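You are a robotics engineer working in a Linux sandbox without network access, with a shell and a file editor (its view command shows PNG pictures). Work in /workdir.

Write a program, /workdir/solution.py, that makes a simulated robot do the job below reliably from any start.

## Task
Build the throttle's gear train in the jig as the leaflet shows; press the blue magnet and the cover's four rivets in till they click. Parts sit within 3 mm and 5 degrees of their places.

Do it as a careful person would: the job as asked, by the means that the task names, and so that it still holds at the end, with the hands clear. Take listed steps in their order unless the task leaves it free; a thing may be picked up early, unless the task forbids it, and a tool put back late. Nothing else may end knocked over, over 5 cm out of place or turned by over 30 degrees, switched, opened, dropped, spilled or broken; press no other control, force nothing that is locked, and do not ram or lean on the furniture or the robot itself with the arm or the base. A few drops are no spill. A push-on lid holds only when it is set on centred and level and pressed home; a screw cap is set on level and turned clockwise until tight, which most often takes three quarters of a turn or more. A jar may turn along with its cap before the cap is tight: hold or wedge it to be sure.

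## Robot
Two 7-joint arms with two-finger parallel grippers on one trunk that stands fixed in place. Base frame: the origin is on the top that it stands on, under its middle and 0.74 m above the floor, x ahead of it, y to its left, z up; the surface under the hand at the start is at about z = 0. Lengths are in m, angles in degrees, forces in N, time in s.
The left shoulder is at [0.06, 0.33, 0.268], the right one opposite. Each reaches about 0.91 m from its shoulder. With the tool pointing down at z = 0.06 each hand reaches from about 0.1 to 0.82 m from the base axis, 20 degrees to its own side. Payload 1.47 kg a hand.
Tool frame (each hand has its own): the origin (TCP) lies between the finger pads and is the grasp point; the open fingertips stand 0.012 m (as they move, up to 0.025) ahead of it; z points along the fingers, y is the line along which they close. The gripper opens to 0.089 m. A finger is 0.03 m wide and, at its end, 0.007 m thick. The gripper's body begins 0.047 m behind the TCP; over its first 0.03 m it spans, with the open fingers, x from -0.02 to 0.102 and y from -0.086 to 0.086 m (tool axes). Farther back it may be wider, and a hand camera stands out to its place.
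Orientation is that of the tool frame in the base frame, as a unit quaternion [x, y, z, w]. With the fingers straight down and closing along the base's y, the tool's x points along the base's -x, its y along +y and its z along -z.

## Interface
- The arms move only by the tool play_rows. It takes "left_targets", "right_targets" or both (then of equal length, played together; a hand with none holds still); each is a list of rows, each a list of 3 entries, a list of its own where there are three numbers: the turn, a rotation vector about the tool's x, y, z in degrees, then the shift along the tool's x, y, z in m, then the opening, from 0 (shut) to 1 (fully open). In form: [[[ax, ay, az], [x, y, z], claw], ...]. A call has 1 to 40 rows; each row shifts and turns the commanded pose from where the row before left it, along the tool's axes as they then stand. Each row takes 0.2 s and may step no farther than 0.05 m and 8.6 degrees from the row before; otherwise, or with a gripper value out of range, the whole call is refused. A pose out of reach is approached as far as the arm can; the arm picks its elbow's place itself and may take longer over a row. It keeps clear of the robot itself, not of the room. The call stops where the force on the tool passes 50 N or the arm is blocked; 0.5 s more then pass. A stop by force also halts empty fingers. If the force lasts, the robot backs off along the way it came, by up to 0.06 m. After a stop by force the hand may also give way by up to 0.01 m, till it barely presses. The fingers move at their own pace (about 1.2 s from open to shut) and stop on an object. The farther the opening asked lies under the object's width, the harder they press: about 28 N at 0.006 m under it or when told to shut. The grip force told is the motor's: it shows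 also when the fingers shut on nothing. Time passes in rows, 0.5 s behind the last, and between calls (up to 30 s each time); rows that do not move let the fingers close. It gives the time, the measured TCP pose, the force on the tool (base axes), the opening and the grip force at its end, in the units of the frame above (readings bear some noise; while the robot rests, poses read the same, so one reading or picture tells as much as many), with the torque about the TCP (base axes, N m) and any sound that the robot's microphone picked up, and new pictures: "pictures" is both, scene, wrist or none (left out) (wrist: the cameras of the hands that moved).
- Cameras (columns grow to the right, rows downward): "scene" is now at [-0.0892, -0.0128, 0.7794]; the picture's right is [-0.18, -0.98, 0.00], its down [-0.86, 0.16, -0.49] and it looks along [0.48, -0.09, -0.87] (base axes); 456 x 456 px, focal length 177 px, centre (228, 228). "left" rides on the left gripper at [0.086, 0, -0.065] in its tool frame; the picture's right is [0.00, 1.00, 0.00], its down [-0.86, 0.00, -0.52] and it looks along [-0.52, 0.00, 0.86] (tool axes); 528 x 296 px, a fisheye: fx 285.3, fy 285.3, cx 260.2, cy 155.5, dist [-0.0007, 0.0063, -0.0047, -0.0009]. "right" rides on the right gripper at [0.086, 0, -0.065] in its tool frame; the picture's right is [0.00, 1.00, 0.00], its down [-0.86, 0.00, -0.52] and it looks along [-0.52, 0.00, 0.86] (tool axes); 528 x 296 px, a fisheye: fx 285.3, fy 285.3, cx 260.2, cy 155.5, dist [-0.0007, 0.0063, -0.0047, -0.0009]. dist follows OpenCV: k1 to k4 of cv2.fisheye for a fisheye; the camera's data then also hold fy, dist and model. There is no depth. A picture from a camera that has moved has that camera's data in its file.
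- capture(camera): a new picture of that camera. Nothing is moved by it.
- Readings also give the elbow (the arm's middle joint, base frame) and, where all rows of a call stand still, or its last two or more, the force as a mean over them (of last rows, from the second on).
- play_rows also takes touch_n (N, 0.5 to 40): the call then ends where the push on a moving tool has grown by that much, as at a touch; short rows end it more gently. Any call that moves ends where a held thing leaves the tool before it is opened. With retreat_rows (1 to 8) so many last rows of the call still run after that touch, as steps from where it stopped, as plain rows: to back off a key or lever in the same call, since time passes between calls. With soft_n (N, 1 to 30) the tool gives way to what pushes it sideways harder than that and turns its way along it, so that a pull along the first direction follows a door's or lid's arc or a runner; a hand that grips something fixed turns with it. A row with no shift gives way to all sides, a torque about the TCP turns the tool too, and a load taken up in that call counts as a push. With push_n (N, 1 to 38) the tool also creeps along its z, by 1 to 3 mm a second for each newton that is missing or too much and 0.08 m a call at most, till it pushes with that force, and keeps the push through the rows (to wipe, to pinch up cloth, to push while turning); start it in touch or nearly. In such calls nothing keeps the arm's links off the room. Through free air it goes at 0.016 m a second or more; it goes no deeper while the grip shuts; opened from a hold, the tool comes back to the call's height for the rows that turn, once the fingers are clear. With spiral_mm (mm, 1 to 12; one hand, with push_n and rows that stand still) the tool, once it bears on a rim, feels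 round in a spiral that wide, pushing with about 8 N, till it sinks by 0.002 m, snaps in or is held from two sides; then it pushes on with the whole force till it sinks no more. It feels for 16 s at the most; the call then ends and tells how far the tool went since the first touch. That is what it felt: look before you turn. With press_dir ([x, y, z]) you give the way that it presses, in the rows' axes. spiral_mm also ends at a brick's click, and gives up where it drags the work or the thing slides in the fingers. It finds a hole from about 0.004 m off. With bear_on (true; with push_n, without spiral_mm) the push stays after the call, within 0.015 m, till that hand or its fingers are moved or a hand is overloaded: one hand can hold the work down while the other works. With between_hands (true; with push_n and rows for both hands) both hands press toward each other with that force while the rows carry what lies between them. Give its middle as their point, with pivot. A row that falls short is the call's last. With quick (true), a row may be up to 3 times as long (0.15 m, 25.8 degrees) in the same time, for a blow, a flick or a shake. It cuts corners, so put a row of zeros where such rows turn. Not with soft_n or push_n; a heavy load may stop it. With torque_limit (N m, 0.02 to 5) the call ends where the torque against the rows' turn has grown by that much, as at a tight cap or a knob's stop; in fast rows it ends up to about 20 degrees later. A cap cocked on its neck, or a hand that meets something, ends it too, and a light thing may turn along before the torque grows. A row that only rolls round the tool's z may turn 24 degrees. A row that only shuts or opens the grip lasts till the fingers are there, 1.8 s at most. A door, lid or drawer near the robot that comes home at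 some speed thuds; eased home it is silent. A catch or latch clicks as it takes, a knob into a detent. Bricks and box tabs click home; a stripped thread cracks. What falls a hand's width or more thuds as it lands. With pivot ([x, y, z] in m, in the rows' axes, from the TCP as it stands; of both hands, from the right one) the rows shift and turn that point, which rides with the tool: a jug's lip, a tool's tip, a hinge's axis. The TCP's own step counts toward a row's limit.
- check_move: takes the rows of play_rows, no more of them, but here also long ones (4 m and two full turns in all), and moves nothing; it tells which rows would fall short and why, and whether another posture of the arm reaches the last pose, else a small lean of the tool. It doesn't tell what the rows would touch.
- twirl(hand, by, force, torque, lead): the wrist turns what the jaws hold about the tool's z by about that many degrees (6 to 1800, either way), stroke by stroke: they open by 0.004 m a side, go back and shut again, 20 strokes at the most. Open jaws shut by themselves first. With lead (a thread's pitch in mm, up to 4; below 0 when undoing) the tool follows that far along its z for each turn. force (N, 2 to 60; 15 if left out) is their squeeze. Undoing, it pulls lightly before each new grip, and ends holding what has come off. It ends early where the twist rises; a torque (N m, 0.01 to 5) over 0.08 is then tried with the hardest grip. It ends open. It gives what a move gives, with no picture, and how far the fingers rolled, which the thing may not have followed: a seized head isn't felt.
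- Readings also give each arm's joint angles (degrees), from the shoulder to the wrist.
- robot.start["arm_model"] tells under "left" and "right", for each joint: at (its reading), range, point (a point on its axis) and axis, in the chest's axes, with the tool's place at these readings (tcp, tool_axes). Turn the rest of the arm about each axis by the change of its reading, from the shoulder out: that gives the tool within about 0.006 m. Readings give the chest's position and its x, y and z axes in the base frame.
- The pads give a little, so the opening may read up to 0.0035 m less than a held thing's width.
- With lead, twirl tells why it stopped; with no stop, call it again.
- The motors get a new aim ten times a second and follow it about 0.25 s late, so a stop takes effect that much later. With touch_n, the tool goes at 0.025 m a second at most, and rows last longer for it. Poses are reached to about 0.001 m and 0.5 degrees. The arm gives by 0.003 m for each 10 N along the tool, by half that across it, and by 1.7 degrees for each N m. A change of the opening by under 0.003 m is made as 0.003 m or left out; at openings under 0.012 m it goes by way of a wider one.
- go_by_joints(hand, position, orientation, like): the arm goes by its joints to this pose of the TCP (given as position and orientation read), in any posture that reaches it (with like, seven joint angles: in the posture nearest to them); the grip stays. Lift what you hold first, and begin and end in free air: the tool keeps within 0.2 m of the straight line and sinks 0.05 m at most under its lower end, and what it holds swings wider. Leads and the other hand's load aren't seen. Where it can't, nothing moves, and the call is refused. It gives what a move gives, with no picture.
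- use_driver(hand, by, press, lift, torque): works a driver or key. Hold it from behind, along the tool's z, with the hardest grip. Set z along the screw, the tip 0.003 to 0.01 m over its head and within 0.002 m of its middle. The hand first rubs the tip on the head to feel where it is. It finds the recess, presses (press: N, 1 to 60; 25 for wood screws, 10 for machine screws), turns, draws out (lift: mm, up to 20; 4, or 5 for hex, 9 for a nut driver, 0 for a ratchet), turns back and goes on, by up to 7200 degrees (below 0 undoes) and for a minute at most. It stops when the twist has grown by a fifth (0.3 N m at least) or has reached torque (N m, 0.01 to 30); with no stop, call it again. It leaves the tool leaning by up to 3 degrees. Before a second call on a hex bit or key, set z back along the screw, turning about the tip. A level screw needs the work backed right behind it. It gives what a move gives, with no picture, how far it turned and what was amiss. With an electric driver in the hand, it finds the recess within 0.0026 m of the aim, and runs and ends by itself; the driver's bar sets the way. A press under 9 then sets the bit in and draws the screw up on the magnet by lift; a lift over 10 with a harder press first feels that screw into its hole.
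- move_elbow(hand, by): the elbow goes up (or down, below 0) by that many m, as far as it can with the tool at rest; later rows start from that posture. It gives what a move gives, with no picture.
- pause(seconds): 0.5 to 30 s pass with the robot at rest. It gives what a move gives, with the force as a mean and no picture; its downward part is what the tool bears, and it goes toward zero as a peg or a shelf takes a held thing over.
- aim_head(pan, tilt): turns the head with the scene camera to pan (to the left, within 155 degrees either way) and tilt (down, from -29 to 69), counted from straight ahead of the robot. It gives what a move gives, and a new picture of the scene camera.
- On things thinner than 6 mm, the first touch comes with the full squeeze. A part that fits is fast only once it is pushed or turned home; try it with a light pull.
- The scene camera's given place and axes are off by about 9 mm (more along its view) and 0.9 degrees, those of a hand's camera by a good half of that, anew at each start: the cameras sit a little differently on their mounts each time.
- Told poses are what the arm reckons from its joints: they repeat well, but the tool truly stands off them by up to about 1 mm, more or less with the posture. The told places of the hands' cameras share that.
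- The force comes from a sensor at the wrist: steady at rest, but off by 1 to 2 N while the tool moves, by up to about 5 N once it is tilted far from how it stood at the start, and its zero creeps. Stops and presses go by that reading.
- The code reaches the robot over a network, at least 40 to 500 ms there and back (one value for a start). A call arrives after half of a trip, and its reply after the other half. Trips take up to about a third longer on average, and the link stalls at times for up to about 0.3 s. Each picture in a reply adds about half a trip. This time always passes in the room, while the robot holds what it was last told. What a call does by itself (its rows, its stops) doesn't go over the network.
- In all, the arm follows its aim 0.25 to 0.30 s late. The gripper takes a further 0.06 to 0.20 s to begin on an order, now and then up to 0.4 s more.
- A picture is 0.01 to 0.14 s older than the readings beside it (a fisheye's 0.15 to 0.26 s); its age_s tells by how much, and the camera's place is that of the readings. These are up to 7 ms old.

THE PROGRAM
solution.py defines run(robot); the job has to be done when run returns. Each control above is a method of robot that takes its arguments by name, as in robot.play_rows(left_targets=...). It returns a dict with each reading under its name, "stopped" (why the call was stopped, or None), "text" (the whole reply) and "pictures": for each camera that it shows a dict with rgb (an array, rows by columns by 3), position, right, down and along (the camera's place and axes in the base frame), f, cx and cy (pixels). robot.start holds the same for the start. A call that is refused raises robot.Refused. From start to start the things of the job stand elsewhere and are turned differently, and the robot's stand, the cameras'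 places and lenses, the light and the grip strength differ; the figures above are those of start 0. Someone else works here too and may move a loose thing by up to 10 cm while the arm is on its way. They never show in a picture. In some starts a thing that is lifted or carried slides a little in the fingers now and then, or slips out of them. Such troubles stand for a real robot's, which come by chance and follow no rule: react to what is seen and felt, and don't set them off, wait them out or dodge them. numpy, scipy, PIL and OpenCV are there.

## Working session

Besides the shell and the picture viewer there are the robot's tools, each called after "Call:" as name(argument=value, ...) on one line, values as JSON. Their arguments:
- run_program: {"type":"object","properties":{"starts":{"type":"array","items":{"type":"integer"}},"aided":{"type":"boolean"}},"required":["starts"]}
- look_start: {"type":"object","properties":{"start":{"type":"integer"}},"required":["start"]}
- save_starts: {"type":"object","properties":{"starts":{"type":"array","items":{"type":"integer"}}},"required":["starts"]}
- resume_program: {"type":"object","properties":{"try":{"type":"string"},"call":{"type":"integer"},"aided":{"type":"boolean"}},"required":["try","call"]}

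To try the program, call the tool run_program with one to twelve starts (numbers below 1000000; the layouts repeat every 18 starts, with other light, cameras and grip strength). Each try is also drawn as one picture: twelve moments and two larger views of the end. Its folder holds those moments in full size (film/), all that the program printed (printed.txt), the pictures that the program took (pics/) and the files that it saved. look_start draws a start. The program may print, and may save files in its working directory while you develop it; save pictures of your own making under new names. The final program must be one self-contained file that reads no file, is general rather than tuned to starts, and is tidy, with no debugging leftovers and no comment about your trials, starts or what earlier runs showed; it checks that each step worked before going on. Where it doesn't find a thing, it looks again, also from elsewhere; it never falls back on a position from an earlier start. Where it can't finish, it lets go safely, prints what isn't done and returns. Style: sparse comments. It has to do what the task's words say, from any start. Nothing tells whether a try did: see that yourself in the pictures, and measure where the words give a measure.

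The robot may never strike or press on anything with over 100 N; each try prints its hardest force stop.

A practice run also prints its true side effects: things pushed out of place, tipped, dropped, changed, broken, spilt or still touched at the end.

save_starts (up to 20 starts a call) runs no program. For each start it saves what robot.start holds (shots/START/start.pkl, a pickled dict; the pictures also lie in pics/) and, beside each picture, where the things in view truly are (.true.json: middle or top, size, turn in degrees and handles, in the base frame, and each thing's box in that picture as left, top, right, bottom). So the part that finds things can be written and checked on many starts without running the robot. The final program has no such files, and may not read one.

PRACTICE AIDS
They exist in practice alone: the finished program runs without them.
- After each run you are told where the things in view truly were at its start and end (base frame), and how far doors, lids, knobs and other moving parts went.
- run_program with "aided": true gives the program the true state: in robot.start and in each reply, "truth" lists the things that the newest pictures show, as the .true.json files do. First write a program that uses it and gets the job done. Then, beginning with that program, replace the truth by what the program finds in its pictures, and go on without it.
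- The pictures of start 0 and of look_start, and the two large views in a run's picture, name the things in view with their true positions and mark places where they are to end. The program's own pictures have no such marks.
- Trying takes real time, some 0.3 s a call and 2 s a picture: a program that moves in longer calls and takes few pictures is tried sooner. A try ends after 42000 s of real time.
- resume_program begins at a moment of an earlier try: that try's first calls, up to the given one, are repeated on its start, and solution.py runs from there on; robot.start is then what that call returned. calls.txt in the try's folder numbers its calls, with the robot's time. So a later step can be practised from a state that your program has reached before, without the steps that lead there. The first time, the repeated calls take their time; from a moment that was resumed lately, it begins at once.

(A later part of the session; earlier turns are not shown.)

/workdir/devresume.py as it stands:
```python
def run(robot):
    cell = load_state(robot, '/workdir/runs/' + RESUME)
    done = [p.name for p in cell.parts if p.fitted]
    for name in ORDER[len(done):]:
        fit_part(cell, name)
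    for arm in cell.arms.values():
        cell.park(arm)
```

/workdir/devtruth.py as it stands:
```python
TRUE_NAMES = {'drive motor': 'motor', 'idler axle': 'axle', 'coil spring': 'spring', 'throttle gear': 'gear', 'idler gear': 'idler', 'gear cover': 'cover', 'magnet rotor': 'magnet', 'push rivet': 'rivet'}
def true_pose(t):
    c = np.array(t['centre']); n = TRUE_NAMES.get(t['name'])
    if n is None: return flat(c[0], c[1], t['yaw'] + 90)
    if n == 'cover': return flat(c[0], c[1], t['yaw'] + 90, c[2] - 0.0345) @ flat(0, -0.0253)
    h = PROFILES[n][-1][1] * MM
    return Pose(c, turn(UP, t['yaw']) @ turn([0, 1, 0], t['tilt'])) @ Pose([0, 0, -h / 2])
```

```bash
cd /workdir && wc -l src/*.py dev*.py && cat dev.sh build.sh lg.sh
```

```text
  440 src/a_core.py
  226 src/b_cell.py
  151 src/c_jig.py
  138 src/d_parts.py
  189 src/e_vision.py
  118 src/f_survey.py
  157 src/g_grips.py
  237 src/h_handling.py
  102 src/i_job.py
   36 devlog.py
    7 devresume.py
   39 devstate.py
    7 devtruth.py
 1847 total
#!/bin/bash
# dev.sh [run/s_NNN.pkl]: dev build, optionally resuming from a saved state
if [ -n "$1" ]; then echo "RESUME = '$1'" > /tmp/res.py; ./build.sh devlog.py devtruth.py devstate.py /tmp/res.py devresume.py; else ./build.sh devlog.py devtruth.py devstate.py; fi
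#!/bin/bash
cd /workdir; (for f in src/*.py; do cat $f; echo; echo; done; [ -n "$1" ] && cat "$@") | python3 -c "import sys;print(sys.stdin.read().rstrip())" > solution.py; python3 -m py_compile solution.py
#!/bin/bash
# lg.sh run [n] : log without the joint moves
f=$(ls -d runs/$1* | tail -1); grep -v " look<\| swing_to<" $f/log.txt | grep -v "line<settle" | sed "s/stopped in row \([0-9]*\) ([a-z]* hand): the force on the tool changed.*/TOUCH \1/; s/; the commanded pose.*//" | cut -c1-${W:-260} | tail -${2:-80}
```

```bash
cd /workdir && cat src/a_core.py src/b_cell.py
```

```text
"""Assembles the throttle's gear train: motor, axle, spring, gear, magnet, idler, cover, rivets."""
import cv2
import numpy as np
from scipy import ndimage as ndi
from scipy.optimize import least_squares
from scipy.spatial.transform import Rotation as Rot

MM = 1e-3
UP = np.array([0.0, 0.0, 1.0])
HANDS = ('left', 'right')


class Trouble(Exception):
    """A step did not work and may be tried again."""


# ---------------------------------------------------------------- geometry

def mm(*v):
    return np.array(v, float) * MM


def unit(v):
    v = np.asarray(v, float)
    return v / (np.linalg.norm(v, axis=-1, keepdims=True) + 1e-12)


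def norm(v):
    return float(np.linalg.norm(v))


def turn(axis, degrees):
    return Rot.from_rotvec(unit(axis) * np.radians(degrees)).as_matrix()


def angle(a, b):
    return float(np.degrees(np.arccos(np.clip(unit(a) @ unit(b), -1, 1))))


def heading(v):
    return float(np.degrees(np.arctan2(v[1], v[0])))


def swing(a, b):
    """The shortest rotation that takes direction a to direction b."""
    axis = np.cross(a, b)
    if norm(axis) < 1e-9:
        axis = np.cross(a, [0.6, 0.8, 0.0])
    return turn(axis, angle(a, b))


class Pose:
    def __init__(self, p=(0, 0, 0), R=np.eye(3)):
        self.p, self.R = np.array(p, float), np.array(R, float)

    def __matmul__(self, other):
        if isinstance(other, Pose):
            return Pose(self.p + self.R @ other.p, self.R @ other.R)
        return np.asarray(other, float) @ self.R.T + self.p

    def inv(self):
        return Pose(-self.R.T @ self.p, self.R.T)

    def moved(self, shift):
        return Pose(self.p + shift, self.R)

    def turned(self, R, about):
        return Pose(about + R @ (self.p - about), R @ self.R)

    def angle_to(self, other):
        return float(np.degrees(Rot.from_matrix(self.R.T @ other.R).magnitude()))

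    @property
    def axis(self):
        return self.R[:, 2]


def flat(x, y, yaw=0.0, z=0.0):
    return Pose([x, y, z], turn(UP, yaw))


def tool_axes(yaw, pitch=0.0, roll=0.0):
    """Fingers down at zero; with pitch they point away from the camera's side."""
    return turn(UP, yaw) @ turn([0, 1, 0], -pitch) @ turn([1, 0, 0], roll) @ np.diag([-1.0, 1.0, -1.0])


def ring(centre, radius, n=24):
    a = np.arange(n) * 2 * np.pi / n
    out = np.stack([np.cos(a), np.sin(a), 0 * a], -1)
    return np.asarray(centre) + radius * out, out


def prism(x, y, z0, z1, hx=0.0, hy=0.0, r=0.0, yaw=0.0):
    """An upright box of half sides hx, hy, grown sideways by r; all in mm."""
    return Pose(mm(x, y, (z0 + z1) / 2), turn(UP, yaw)), mm(hx, hy, (z1 - z0) / 2, r)


def placed(pose, prisms):
    return [(pose @ frame, size) for frame, size in prisms]


def distance(prisms, points, radii=0.0, reach=0.05):
    """Signed distance of each ball to the nearest prism, exact up to reach."""
    shape = points.shape[:-1]
    pts = points.reshape(-1, 3)
    rad = np.broadcast_to(radii, shape).reshape(-1)
    best = np.full(len(pts), reach)
    for frame, size in prisms:
        off = pts - frame.p
        near = np.flatnonzero(np.einsum('ij,ij->i', off, off) < (norm(size[:3]) + size[3] + rad + reach) ** 2)
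        if len(near):
            q = np.abs(off[near] @ frame.R) - size[:3]
            side = np.hypot(*np.maximum(q[:, :2], 0).T) + np.minimum(q[:, :2].max(1), 0) - size[3]
            d = np.hypot(np.maximum(side, 0), np.maximum(q[:, 2], 0)) + np.minimum(np.maximum(side, q[:, 2]), 0)
            best[near] = np.minimum(best[near], d - rad[near])
    return best.reshape(shape)


def hidden(prisms, eye, points, gap=1.5 * MM):
    """Tells for each point whether a prism stands between it and the eye."""
    out = np.zeros(len(points), bool)
    length = np.linalg.norm(eye - points, axis=1)
    for frame, size in prisms:
        o = (points - frame.p) @ frame.R
        d = unit(eye - points) @ frame.R
        d[np.abs(d) < 1e-9] = 1e-9
        half = size[:3] + [size[3], size[3], 0]
        a, b = (-half - o) / d, (half - o) / d
        t0 = np.maximum(np.minimum(a, b).max(1), gap)
        t1 = np.minimum(np.maximum(a, b).min(1), length)
        hit = np.flatnonzero((t0 < t1) & ~out)
        if len(hit) and size[3] > 0:
            t = t0[hit, None] + (t1 - t0)[hit, None] * np.linspace(0, 1, 15)
            q = np.abs(o[hit, None, :2] + t[..., None] * d[hit, None, :2]) - size[:2]
            hit = hit[(np.linalg.norm(np.maximum(q, 0), axis=-1) < size[3]).any(1)]
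        out[hit] = True
    return out


# ---------------------------------------------------------------- cameras

class View:
    """A picture; the error of the camera's mount is shared with the arm and refined there."""

    def __init__(self, picture, mount, tool=None, width=None):
        self.rgb = picture['rgb']
        self.focal = np.array([picture['f'], picture.get('fy', picture['f'])])
        self.centre = np.array([picture['cx'], picture['cy']])
        self.dist = picture.get('dist')
        axes = np.array([picture['right'], picture['down'], picture['along']]).T
        self.told = Pose(picture['position'], Rot.from_matrix(axes).as_matrix())
        self.mount, self.tool, self.width, self.shades = mount, tool, width, None
        self.size = np.array(self.rgb.shape[1::-1])
        self.colour = self.rgb.astype(np.float32)
        self.grey = self.colour.mean(2)
        self.light = np.log(self.grey + 10)
        self.blue = (self.colour[..., 2] - self.colour[..., 0]) / (self.colour[..., 2] + self.colour[..., 0] + 10)

    def pose(self, error=None):
        e = self.mount if error is None else error
        return self.told @ Pose(e[:3], Rot.from_rotvec(e[3:]).as_matrix())

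    @property
    def eye(self):
        return self.told @ self.mount[:3]

    def _stretch(self, t):
        if self.dist is None:
            return np.tan(t) / t
        k, t2 = self.dist, t * t
        return 1 + t2 * (k[0] + t2 * (k[1] + t2 * (k[2] + t2 * k[3])))

    def project(self, points, error=None):
        q = self.pose(error).inv() @ points
        r = np.hypot(q[..., 0], q[..., 1]) + 1e-12
        t = np.arctan2(r, q[..., 2])
        return q[..., :2] * (t * self._stretch(np.minimum(t, 1.3)) / r)[..., None] * self.focal + self.centre

    def rays(self, uv):
        xy = (np.asarray(uv, float) - self.centre) / self.focal
        td = np.linalg.norm(xy, axis=-1, keepdims=True) + 1e-12
        t = td
        for _ in range(4):
            t = td / self._stretch(t)
        return np.concatenate([np.sin(t) * xy / td, np.cos(t)], -1) @ self.pose().R.T

    def on_level(self, uv, z):
        d = self.rays(uv)
        return self.eye + d * (z - self.eye[2]) / np.minimum(d[..., 2:], -1e-3)

    def inside(self, uv, border=3):
        return ((uv > border) & (uv < self.size - 1 - border)).all(-1)

    def sample(self, image, points):
        uv = self.project(points).astype(np.float32)
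        return cv2.remap(image, uv[..., 0], uv[..., 1], cv2.INTER_LINEAR)

    def edges(self, image, uv, normal, reach):
        """Where the image rises most steeply along each normal, and how steeply."""
        s = np.arange(-reach - 0.75, reach + 0.76, 0.25)
        q = (uv[:, None] + s[:, None] * normal[:, None])
        v = ndi.map_coordinates(ndi.spline_filter(image, output=np.float32), [q[..., 1], q[..., 0]],
                                prefilter=False, mode='nearest')
        g = v[:, 4:] - v[:, :-4]
        i, k = g[:, 1:-1].argmax(1) + 1, np.arange(len(uv))
        a, b, c = g[k, i - 1], g[k, i], g[k, i + 1]
        off = s[i + 2] + 0.25 * np.clip(0.5 * (a - c) / np.minimum(a - 2 * b + c, -1e-9), -1, 1)
        return uv + off[:, None] * normal, b * ((b >= a) & (b >= c) & self.inside(uv))

    def normals(self, points, along, outward):
        uv = self.project(points)
        t = self.project(points + 1e-4 * along) - uv
        n = unit(np.stack([t[:, 1], -t[:, 0]], -1))
        return uv, n * np.sign(((self.project(points + 1e-4 * outward) - uv) * n).sum(1))[:, None]


def plane_grid(pose, half_x, half_y, step):
    x, y = np.meshgrid(np.arange(-half_x, half_x + step / 2, step),
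                       np.arange(-half_y, half_y + step / 2, step), indexing='ij')
    return pose @ np.stack([x, y, 0 * x], -1)


# ---------------------------------------------------------------- the arm

FULL_OPEN = 0.0888
CAMERA = Pose([0.086, 0, -0.065], [[0, -0.857, -0.516], [1, 0, 0], [0, -0.516, 0.857]])


def tip_reach(width):
    """How far the fingertips stand ahead of the TCP at this opening."""
    return MM * float(np.interp(width / MM, [0, 8, 18, 27, 40, 53, 71, 89],
                                [24.4, 25.0, 25.2, 25.0, 24.2, 22.6, 18.5, 12.3]))


def finger_prisms(width):
    w, tip = width / MM / 2, tip_reach(width) / MM
    return [prism(0, s * (w + t / 2), tip - back, tip - front, 15, t / 2)
            for s in (-1, 1) for t, front, back in ((6.5, 0, 10), (12.5, 10, 37), (18, 37, 60))]


def hand_balls(width):
    """Balls (x, y, z, radius) that stand for the gripper, in the tool frame."""
    w, tip = width / MM / 2, tip_reach(width) / MM
    knee = np.array([np.interp(2 * w, [0, 35, 89], v) for v in ([48, 62, 80], [-44, -49, -67])])
    balls = []
    for s in (-1, 1):
        for x in np.linspace(-13.5, 13.5, 9):
            balls += [(x, s * (w + y), tip - z, 1.5) for y in (1.5, 5) for z in (1.5, 5, 8.5)]
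        for x in np.linspace(-12, 12, 5):
            balls += [(x, s * (w + y), tip - z, 3) for y in (3, 9.5) for z in (13, 19, 25, 31, 37)]
        root = np.array([w + 9, tip - 42])
        for f in np.linspace(0, 1, 6):
            y, z = root + f * (knee - root)
            balls += [(0, s * y, z, 8)] + [(x, s * ((w + 6) * (1 - f) + 18 * f), root[1] - f * 25, 7) for x in (-8, 8)]
        balls += [(0, s * (knee[0] + 50) / 2, (knee[1] - 85) / 2, 8)]
    for z, hx in ((-55, 13), (-68, 16), (-85, 20), (-105, 24), (-125, 27), (-145, 29)):
        balls += [(x, y, z, 9) for x in (-hx, 0, hx) for y in np.linspace(-45, 45, 7)]
    balls += [(x, y, z, 10) for x, z in ((84, -72), (97, -66), (103, -80), (90, -86)) for y in (-5, 5)]
    balls += [(x, 0, -120 + 0.66 * (x - 37), 9) for x in (45, 60, 75)]
    balls += [(x, y, -51, 4.5) for x in (-17, 17) for y in np.linspace(-48, 48, 13)]
    balls += [(x, y, z, 5) for x in (-51, -43, -35) for y in (-12.5, -4, 4, 12.5) for z in (-84, -94, -104, -115)]
    balls += [(0, 0, z, 44) for z in (-175, -205, -235, -262)] + [(0, y, -165, 14) for y in (-50, 50)]
    return np.array(balls) * MM


class Chain:
    """Kinematics of one arm, for many postures at once."""

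    def __init__(self, start, hand):
        model = start['arm_model'][hand]
        chest = Pose(start['chest position'], np.array(start['chest axes']).T)
        self.rest, self.limits = np.array(model['at']), np.array(model['range'])
        self.points, self.axes = chest @ model['point'], unit(np.array(model['axis']) @ chest.R.T)
        self.tool = chest @ Pose(model['tcp'], Rot.from_matrix(np.array(model['tool_axes']).T).as_matrix())
        self.cross = np.cross(np.eye(3), self.axes[:, None])
        self.shoulder = self.points[0]

    def forward(self, q):
        a = np.radians(np.atleast_2d(q) - self.rest)[..., None, None]
        steps = np.eye(3) + np.sin(a) * self.cross + (1 - np.cos(a)) * (self.cross @ self.cross)
        R, t = np.broadcast_to(np.eye(3), (len(a), 3, 3)), np.zeros((len(a), 3))
        points, axes = [], []
        for i in range(7):
            points.append(R @ self.points[i] + t)
            axes.append(R @ self.axes[i])
            R = R @ steps[:, i]
            t = points[-1] - R @ self.points[i]
        return R @ self.tool.p + t, R @ self.tool.R, np.stack(points, 1), np.stack(axes, 1)

    def pose(self, q):
        p, R, _, _ = self.forward(q)
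        return Pose(p[0], R[0])

    def solve(self, poses, seeds, rounds=30):
        """Joint angles for the poses, the third joint held near its seed, and their strain."""
        goal_p, goal_R = np.array([x.p for x in poses]), np.array([x.R for x in poses])
        q = np.array(seeds, float)
        third = q[:, 2].copy()
        for k in range(rounds):
            p, R, points, axes = self.forward(q)
            error = np.hstack([goal_p - p, 0.3 * Rot.from_matrix(goal_R @ R.transpose(0, 2, 1)).as_rotvec()])
            J = np.concatenate([np.cross(axes, p[:, None] - points), 0.3 * axes], 2)
            inverse = J @ np.linalg.inv(J.transpose(0, 2, 1) @ J + 1e-4 * np.eye(6))
            pull = np.zeros_like(q)
            if k < rounds - 6:
                pull[:, 2] = 0.6 * (third - q[:, 2])
            step = pull + (inverse @ (np.degrees(error) - (pull[:, None] @ J)[:, 0])[..., None])[..., 0]
            q += step * np.minimum(1, 30 / (np.abs(step).max(1, keepdims=True) + 1e-9))
        q[:, 0::2] = (q[:, 0::2] + 180) % 360 - 180
        return q, np.where(np.linalg.norm(error, axis=1) < 3e-4, self.strain(q), np.inf)

    def strain(self, q):
        """Low for an easy posture with the elbow up, infinite at a joint's limit."""
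        room = np.minimum(q - self.limits[:, 0], self.limits[:, 1] - q)
        tight = (np.maximum(0, 1 - room / [50, 30, 50, 15, 40, 30, 55]) ** 2).sum(1)
        cost = 3 * tight + (q[:, 2] / 70) ** 2 + (q[:, 4] / 130) ** 2 + np.maximum(0, 1 - q[:, 3] / 50) ** 2 * 6
        cost += np.maximum(0, 1 - np.abs(q[:, 5]) / 20) ** 2 + 0.3 * (q[:, 5] < 0)
        return np.where((room > [8, 6, 8, 3, 8, 6, 8]).all(1), cost, np.inf)

    def postures(self, poses):
        """For each pose a few postures and their strains."""
        options = [(0, 0, 50), (45, 0, 50), (-45, 0, 50), (0, 100, 60), (0, -100, 60), (0, 0, -40)]
        seeds = []
        for pose in poses:
            wrist = pose.p - 0.25 * pose.axis - self.shoulder
            first = heading(wrist) * np.sign(self.axes[0, 2])
            seeds += [[first, 0, third, 130, fifth, sixth, 0] for third, fifth, sixth in options]
        seeds = np.array(seeds, float)
        goals = [pose for pose in poses for _ in options]
        _, R, _, axes = self.forward(seeds)
        want = np.array([g.R[:, 1] for g in goals])
        seeds[:, 6] = np.degrees(np.arctan2((np.cross(R[:, :, 1], want) * axes[:, 6]).sum(1),
                                            (R[:, :, 1] * want).sum(1)))
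        q, cost = self.solve(goals, seeds)
        return q.reshape(len(poses), -1, 7), cost.reshape(len(poses), -1)

    def link_balls(self, q):
        """Centres of balls along upper arm, forearm and wrist, and their radii."""
        p, R, points, axes = self.forward(q)
        shoulder, elbow, wrist = points[:, 1], points[:, 3], points[:, 5]
        flange = p - 0.25 * R[:, :, 2]
        bend = wrist + axes[:, 4] * (((elbow - wrist) * axes[:, 4]).sum(1, keepdims=True) * 0.65)
        runs = [(shoulder, elbow, 5, 0.075), (elbow, bend, 3, 0.07), (bend, wrist, 5, 0.052), (wrist, flange, 3, 0.05)]
        centres = [a + f * (b - a) for a, b, n, _ in runs for f in np.linspace(0, 1, n + 1)[1:]]
        centres += [wrist + s * 0.035 * axes[:, 5] for s in (-1, 1)]
< truncated lines 346-351 >
...  self.robot, self.hand, self.readings = robot, hand, readings
        self.chain = Chain(robot.start, hand)
        self.mount = np.zeros(6)
        self.aim = self.pose
        self.opening = self.width
        self.held = self.parking = self.jig = None
        self.clicks = 0

    def read(self, name):
        return np.array(self.readings[f'{self.hand}_{name}'], float)

    @property
    def pose(self):
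        return Pose(self.read('position'), Rot.from_quat(self.read('orientation')).as_matrix())

    @property
    def joints(self):
        return self.read('joint angles')

    @property
    def width(self):
        return float(self.read('gripper_width'))

    @property
    def force(self):
        return self.read('contact_force')

    def call(self, control, **arguments):
        reply = getattr(self.robot, control)(**arguments)
        self.readings.update(reply)
        self.clicks += any('snap' in line or 'click' in line for line in reply['text'].split('\n') if 'heard' in line)
        return reply

    def play(self, rows, **options):
        return self.call('play_rows', **{f'{self.hand}_targets': rows}, **options)

    def row(self, rotation=(0, 0, 0), shift=(0, 0, 0)):
        return [[float(v) for v in rotation], [float(v) for v in shift], min(1.0, self.opening / FULL_OPEN)]

    def line(self, goal, step=0.03, **options):
        """Moves the tool straight to the goal."""
        start = self.aim
        rotation = Rot.from_matrix(start.R.T @ goal.R).as_rotvec()
        n = int(np.clip(np.ceil(max(norm(goal.p - start.p) / step, np.degrees(norm(rotation)) / 7)), 1, 40))
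        rows = [self.row(np.degrees(rotation) / n,
                         (goal.p - start.p) / n @ start.R @ Rot.from_rotvec(rotation * i / n).as_matrix())
                for i in range(n)]
        reply = self.play(rows, **options)
        self.aim = self.pose if reply['stopped'] else goal
        return reply

    def settle(self, goal, within=0.6 * MM, tries=3):
        """Moves in free air till the measured pose is the goal."""
        if norm(goal.p - self.aim.p) > 2 * MM or goal.angle_to(self.aim) > 1:
            if self.line(goal)['stopped']:
                raise Trouble('the hand met something')
        for _ in range(tries):
            miss, askew = goal.p - self.pose.p, self.pose.angle_to(goal) > 0.6
            if norm(miss * [1, 1, 0.5]) < within and not askew:
                break
            R = goal.R @ self.pose.R.T @ self.aim.R if askew else self.aim.R
            if self.line(Pose(self.aim.p + miss * (1 if norm(miss) > 1.2 * MM else 0.7), R))['stopped']:
                raise Trouble('the hand met something')
        if norm(goal.p - self.pose.p) > 2.5 * MM:
            raise Trouble('a pose is out of reach')
        if norm(self.aim.p - self.pose.p) > 1.5 * MM or self.aim.angle_to(self.pose) > 1:
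            self.aim = self.pose

    def swing_to(self, q, halvings=2):
        goal = self.chain.pose(q)
        try:
            reply = self.call('go_by_joints', hand=self.hand, position=goal.p.tolist(),
                              orientation=Rot.from_matrix(goal.R).as_quat().tolist(), like=[float(v) for v in q])
        except self.robot.Refused as refusal:
            if not halvings:
                raise Trouble(f'a move was refused: {refusal}')
            self.swing_to((self.joints + q) / 2, halvings - 1)
            return self.swing_to(q, halvings - 1)
        self.aim = self.pose if reply['stopped'] else goal
        if reply['stopped'] or norm(self.pose.p - goal.p) > 5 * MM:
            self.aim = self.pose
            raise Trouble('the arm did not get there')

    def grip(self, width):
        self.opening = width
        return self.play([self.row()])

    def look(self):
        picture = self.call('capture', camera=self.hand)['pictures'][self.hand]
        return View(picture, self.mount, self.pose, self.width)
# ---------------------------------------------------------------- the things of the job

# The jig's frame lies on the bench under the throttle shaft; its y runs to the motor's pocket.
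FLOOR, POST_TOP, BOSS_TOP, SHAFT_TOP = 77, 99, 85, 114
AXLE_Y, MOTOR_Y = 36, 62
POSTS = [(-52.15, 0), (-43.15, MOTOR_Y), (43.15, MOTOR_Y), (52.15, 0)]
JIG_HOLES = [(x, y, POST_TOP, 3.28) for x, y in POSTS] + [(0, AXLE_Y, BOSS_TOP, 3.2), (0, MOTOR_Y, FLOOR, 15.3)]


def egg(z0, z1, big, small):
    """The housing's outline: round at both ends and tapered between them."""
    slope = np.degrees(np.arcsin((big - small) / MOTOR_Y))
    half = MOTOR_Y / 2 * np.cos(np.radians(slope))
    return ([prism(0, 0, z0, z1, r=big), prism(0, MOTOR_Y, z0, z1, r=small)]
            + [prism(s * (big - small) / 2, MOTOR_Y / 2, z0, z1, 0, half, small, s * slope) for s in (-1, 1)])


def wall(z0, z1, big, small):
    """A thin wall along that outline."""
    corners = ([(big * np.cos(a), big * np.sin(a)) for a in np.radians(np.linspace(172, 368, 7))]
               + [(small * np.cos(a), MOTOR_Y + small * np.sin(a)) for a in np.radians(np.linspace(8, 172, 5))])
    pairs = zip(np.array(corners), np.roll(corners, -1, 0))
    return [prism(*(a + b) / 2, z0, z1, norm(b - a) / 2, 0, 1.4, heading(b - a)) for a, b in pairs]


JIG = (egg(68, FLOOR, 37, 28) + wall(FLOOR, 83, 31.5, 22.5)
       + [prism(x, y, 70, POST_TOP, r=6.5) for x, y in POSTS]
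       + [prism(0, y, 70, FLOOR, abs(x), 0, 8.5) for x, y in POSTS[:2]]
       + [prism(0, 0, FLOOR, SHAFT_TOP, r=4.3), prism(0, 0, FLOOR, 87, r=11.3),
          prism(0, AXLE_Y, FLOOR, BOSS_TOP, r=5.5), prism(0, MOTOR_Y, 12, 70, r=20),
          prism(0, 0, 12, 70, 52, 26), prism(54, 0, 12, 58, 7, 46), prism(0, 28, 0, 11, 65, 85)]
       + [prism(x, y, 11, 18, r=6) for x in (-55, 55) for y in (-47, 103)])
MAST = [prism(0, 0, 0, 60, r=52), prism(10, 0, 40, 106, 63, 27), prism(-30, 0, 0, 800, 45, 5, 18)]
SIGN_FRAME = [prism(585, 0, 270, 1200, 200, 1200)]
UNSEEN = [prism(420, 0, 0, 268, 180, 700), prism(100, 0, 0, 118, 300, 500)]


class Cell:
    """Both arms and what is known to stand around them."""

    def __init__(self, robot):
        self.readings = dict(robot.start)
        self.arms = {hand: Arm(robot, hand, self.readings) for hand in HANDS}
        self.jig = None
        self.fixtures = {}
        self.unseen = []
        self.parts = []
        self.views = []

    def other(self, arm):
        return self.arms['left' if arm.hand == 'right' else 'right']

    def part(self, name):
        return next(part for part in self.parts if part.name == name and not part.fitted)

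    def solids(self, without=()):
        out = MAST + [p for prisms in self.fixtures.values() for p in prisms]
        for part in self.parts:
            if part.pose is not None and part not in without:
                out = out + part.prisms()
        return out

    def obstacles(self, without=()):
        return self.solids(without) + self.unseen

    def bases(self):
        return [prism(*arm.chain.shoulder[:2] / MM, 0, 200, r=64) for arm in self.arms.values()]

    def hand_room(self, poses, width, without=()):
        """The gripper's least distance from the things around it, for each pose."""
        balls = hand_balls(width)
        points = np.array([pose @ balls[:, :3] for pose in poses])
        room = distance(self.obstacles(without) + self.bases(), points, balls[:, 3], 0.02)
        return np.minimum(room, points[..., 2] - balls[:, 3]).min(1)

    def arm_room(self, arm, q, other_q=None):
        """The least distance of the arm's links from the things and of all of it from the robot."""
        links, radii = arm.chain.link_balls(q)
        room = np.minimum(distance(self.obstacles(), links, radii), links[..., 2] - radii).min(1)
        p, R, _, _ = arm.chain.forward(q)
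        coarse = mm((0, 0, 0, 35), (0, 35, -60, 45), (0, -35, -60, 45), (0, 0, -120, 58), (90, 0, -78, 28),
                    (0, 0, -190, 45))
        hand = p[:, None] + coarse[:, :3] @ R.transpose(0, 2, 1)
        mine, my_radii = np.concatenate([links, hand], 1), np.r_[radii, coarse[:, 3]]

        def gap(a, ra, b, rb):
            return (np.linalg.norm(a[:, :, None] - b[:, None], axis=-1) - ra[:, None] - rb).min((1, 2))

        other = self.other(arm)
        other_q = other.joints if other_q is None else other_q
        theirs = np.vstack([other.chain.link_balls(other_q)[0][0], other.chain.pose(other_q) @ coarse[:, :3],
                            other.chain.shoulder])
        room = np.minimum(room, gap(mine, my_radii, theirs[None], np.r_[my_radii, 0.095]) - 0.05)
        own = np.concatenate([np.broadcast_to(arm.chain.shoulder, (len(p), 1, 3)), links[:, :5]], 1)
        room = np.minimum(room, gap(mine[:, 12:], my_radii[12:], own, np.r_[0.095, radii[:5]]) + 0.01)
        room = np.minimum(room, gap(hand, coarse[:, 3], links[:, 6:11], radii[6:11]) + 0.01)
        return np.minimum(room, distance(self.bases(), links[:, 8:], radii[8:]).min(1) + 0.01)

    def swing_room(self, arm, q0, q1):
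        q = np.linspace(q0, q1, int(np.abs(q1 - q0).max() / 3) + 3)
        poses = [Pose(p, R) for p, R in zip(*arm.chain.forward(q)[:2])]
        room = np.minimum(self.hand_room(poses, arm.width), self.arm_room(arm, q) + 0.01)
        if arm.held:
            outline = arm.held.grasp @ arm.held.outline()
            points = np.array([pose @ outline for pose in poses])
            room = np.minimum(room, np.minimum(distance(self.solids(), points), points[..., 2]).min(1))
        return room

    def raised(self, arm, q, rise):
        high, cost = arm.chain.solve([arm.chain.pose(q).moved(UP * rise)], [q], 16)
        return high[0] if np.isfinite(cost[0]) else q

    def home(self, arm, near, outward=0.0, ahead=0.3):
        """A posture with the hand high in front of the shoulder."""
        side = np.sign(arm.chain.shoulder[1])
        spot = arm.chain.shoulder + turn(UP, side * outward) @ [ahead, 0, 0.08]
        q, cost = arm.chain.postures([Pose(spot, tool_axes(yaw)) for yaw in range(0, 360, 30)])
        q, cost = q[:, 0], cost[:, 0]
        return q[np.argmin(cost + np.abs(q[:, 6] - near[6]) / 90)]

    def route(self, arm, goal):
        start = arm.joints

        def free(a, b):
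            room = self.swing_room(arm, a, b)
            return room.min() > min(0.015, 0.8 * room[0], 0.8 * room[-1])

        if free(start, goal):
            return [goal]
        for rise in (0.06, 0.13, 0.22):
            a, b = self.raised(arm, start, rise), self.raised(arm, goal, rise)
            home = self.home(arm, (start + goal) / 2)
            for stops in ([b], [a], [a, b], [a, home, b]):
                stops = stops + [goal]
                if all(free(x, y) for x, y in zip([start] + stops, stops)):
                    return stops
        return None

    def travel(self, arm, goal):
        """Brings the arm to a posture; the other arm makes way."""
        self.park(self.other(arm))
        self.follow(arm, goal)

    def follow(self, arm, goal):
        stops = self.route(arm, goal)
        if stops is None:
            raise Trouble('no free way for the arm')
        while stops:
            q = np.linspace(arm.joints, stops[0], 9)
            p = arm.chain.forward(q)[0]
            bow = np.linalg.norm(p - np.linspace(p[0], p[-1], 9), axis=1).max()
            if bow > 0.12 or p[:, 2].min() < min(p[0, 2], p[-1, 2]) - 0.03:
                stops.insert(0, q[4])
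            elif np.abs(q[-1] - q[0]).max() > 0.3:
                arm.swing_to(stops.pop(0))
            else:
                stops.pop(0)

    def parking(self, arm):
        """A posture as far out to the arm's own side as the sign's frame allows."""
        if arm.parking is None:
            for outward in (-30, -15, 0, 15, 30, 45, 60):
                q = self.home(arm, np.zeros(7), outward, 0.27)
                links, radii = arm.chain.link_balls(q)
                if arm.parking is not None and distance(self.fixtures['sign'], links, radii).min() < 0.025:
                    break
                arm.parking = q
        return arm.parking

    def park(self, arm):
        goal = self.parking(arm)
        if np.abs(arm.joints - goal).max() > 5:
            self.follow(arm, goal)

    def ranked(self, arm, poses, extra):
        """Safe postures for the poses, best first, as (cost, index of the pose, joint angles)."""
        q, cost = arm.chain.postures(poses)
        index, option = np.nonzero(np.isfinite(cost))
        if not len(index):
            return []
        q = q[index, option]
        room = self.arm_room(arm, q, self.parking(self.other(arm)))
        cost = (cost[index, option] + np.asarray(extra)[index] + np.maximum(0, 0.03 - room) * 60
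                + np.abs(q - arm.joints).max(1) / 400 + (np.maximum(0, q[:, 0] - 35) / 35) ** 2)
        return [(cost[k], index[k], q[k]) for k in np.argsort(cost) if room[k] > 0.005]

    def sight(self, view_or_pose, points, width, without=()):
        """Tells for each point whether the fingers and the known things leave it in sight."""
        if isinstance(view_or_pose, View):
            tool, eye = view_or_pose.tool, view_or_pose.eye
        else:
            tool, eye = view_or_pose, view_or_pose @ CAMERA.p
        fingers = [(frame, size + mm(2, 2, 2, 0)) for frame, size in finger_prisms(width)]
        return ~hidden(self.solids(without) + placed(tool, fingers), eye, points)

    def look(self, arm):
        self.views.append(arm.look())
        self.views[-1].arm = arm
        return self.views[-1]

    def look_at(self, target, distance_to, slants=(0,), arms=None, avoid=(), without=()):
        """Takes a picture centred on the target, from another side than the given eyes."""
        plans = []
        for arm in arms or self.arms.values():
            poses, extra = [], []
            for k, slant in enumerate(slants):
                for yaw in range(0, 360, 30):
                    R = tool_axes(yaw, slant - 31)
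                    eye = target - R @ CAMERA.axis * distance_to
                    poses.append(Pose(eye - R @ CAMERA.p, R))
                    extra.append(0.3 * k + sum(max(0, 1 - angle(eye - target, e - target) / 45) * 6 for e in avoid))
            room = self.hand_room(poses, arm.width)
            around = ring(target, 0.008, 6)[0]
            keep = [k for k, pose in enumerate(poses) if room[k] > 0.012]
            parked = np.abs(arm.joints - self.parking(arm)).max() < 5
            extra = [extra[k] + 0.4 * parked + 8 * (~self.sight(poses[k], around, arm.width, without)).mean()
                     for k in keep]
            if keep:
                plans += [(cost, arm, q) for cost, _, q in self.ranked(arm, [poses[k] for k in keep], extra)[:3]]
        for _, arm, q in sorted(plans, key=lambda plan: plan[0]):
            try:
                self.travel(arm, q)
                return self.look(arm)
            except Trouble as trouble:
                print('looking:', trouble)
        raise Trouble('no place to look from')
```

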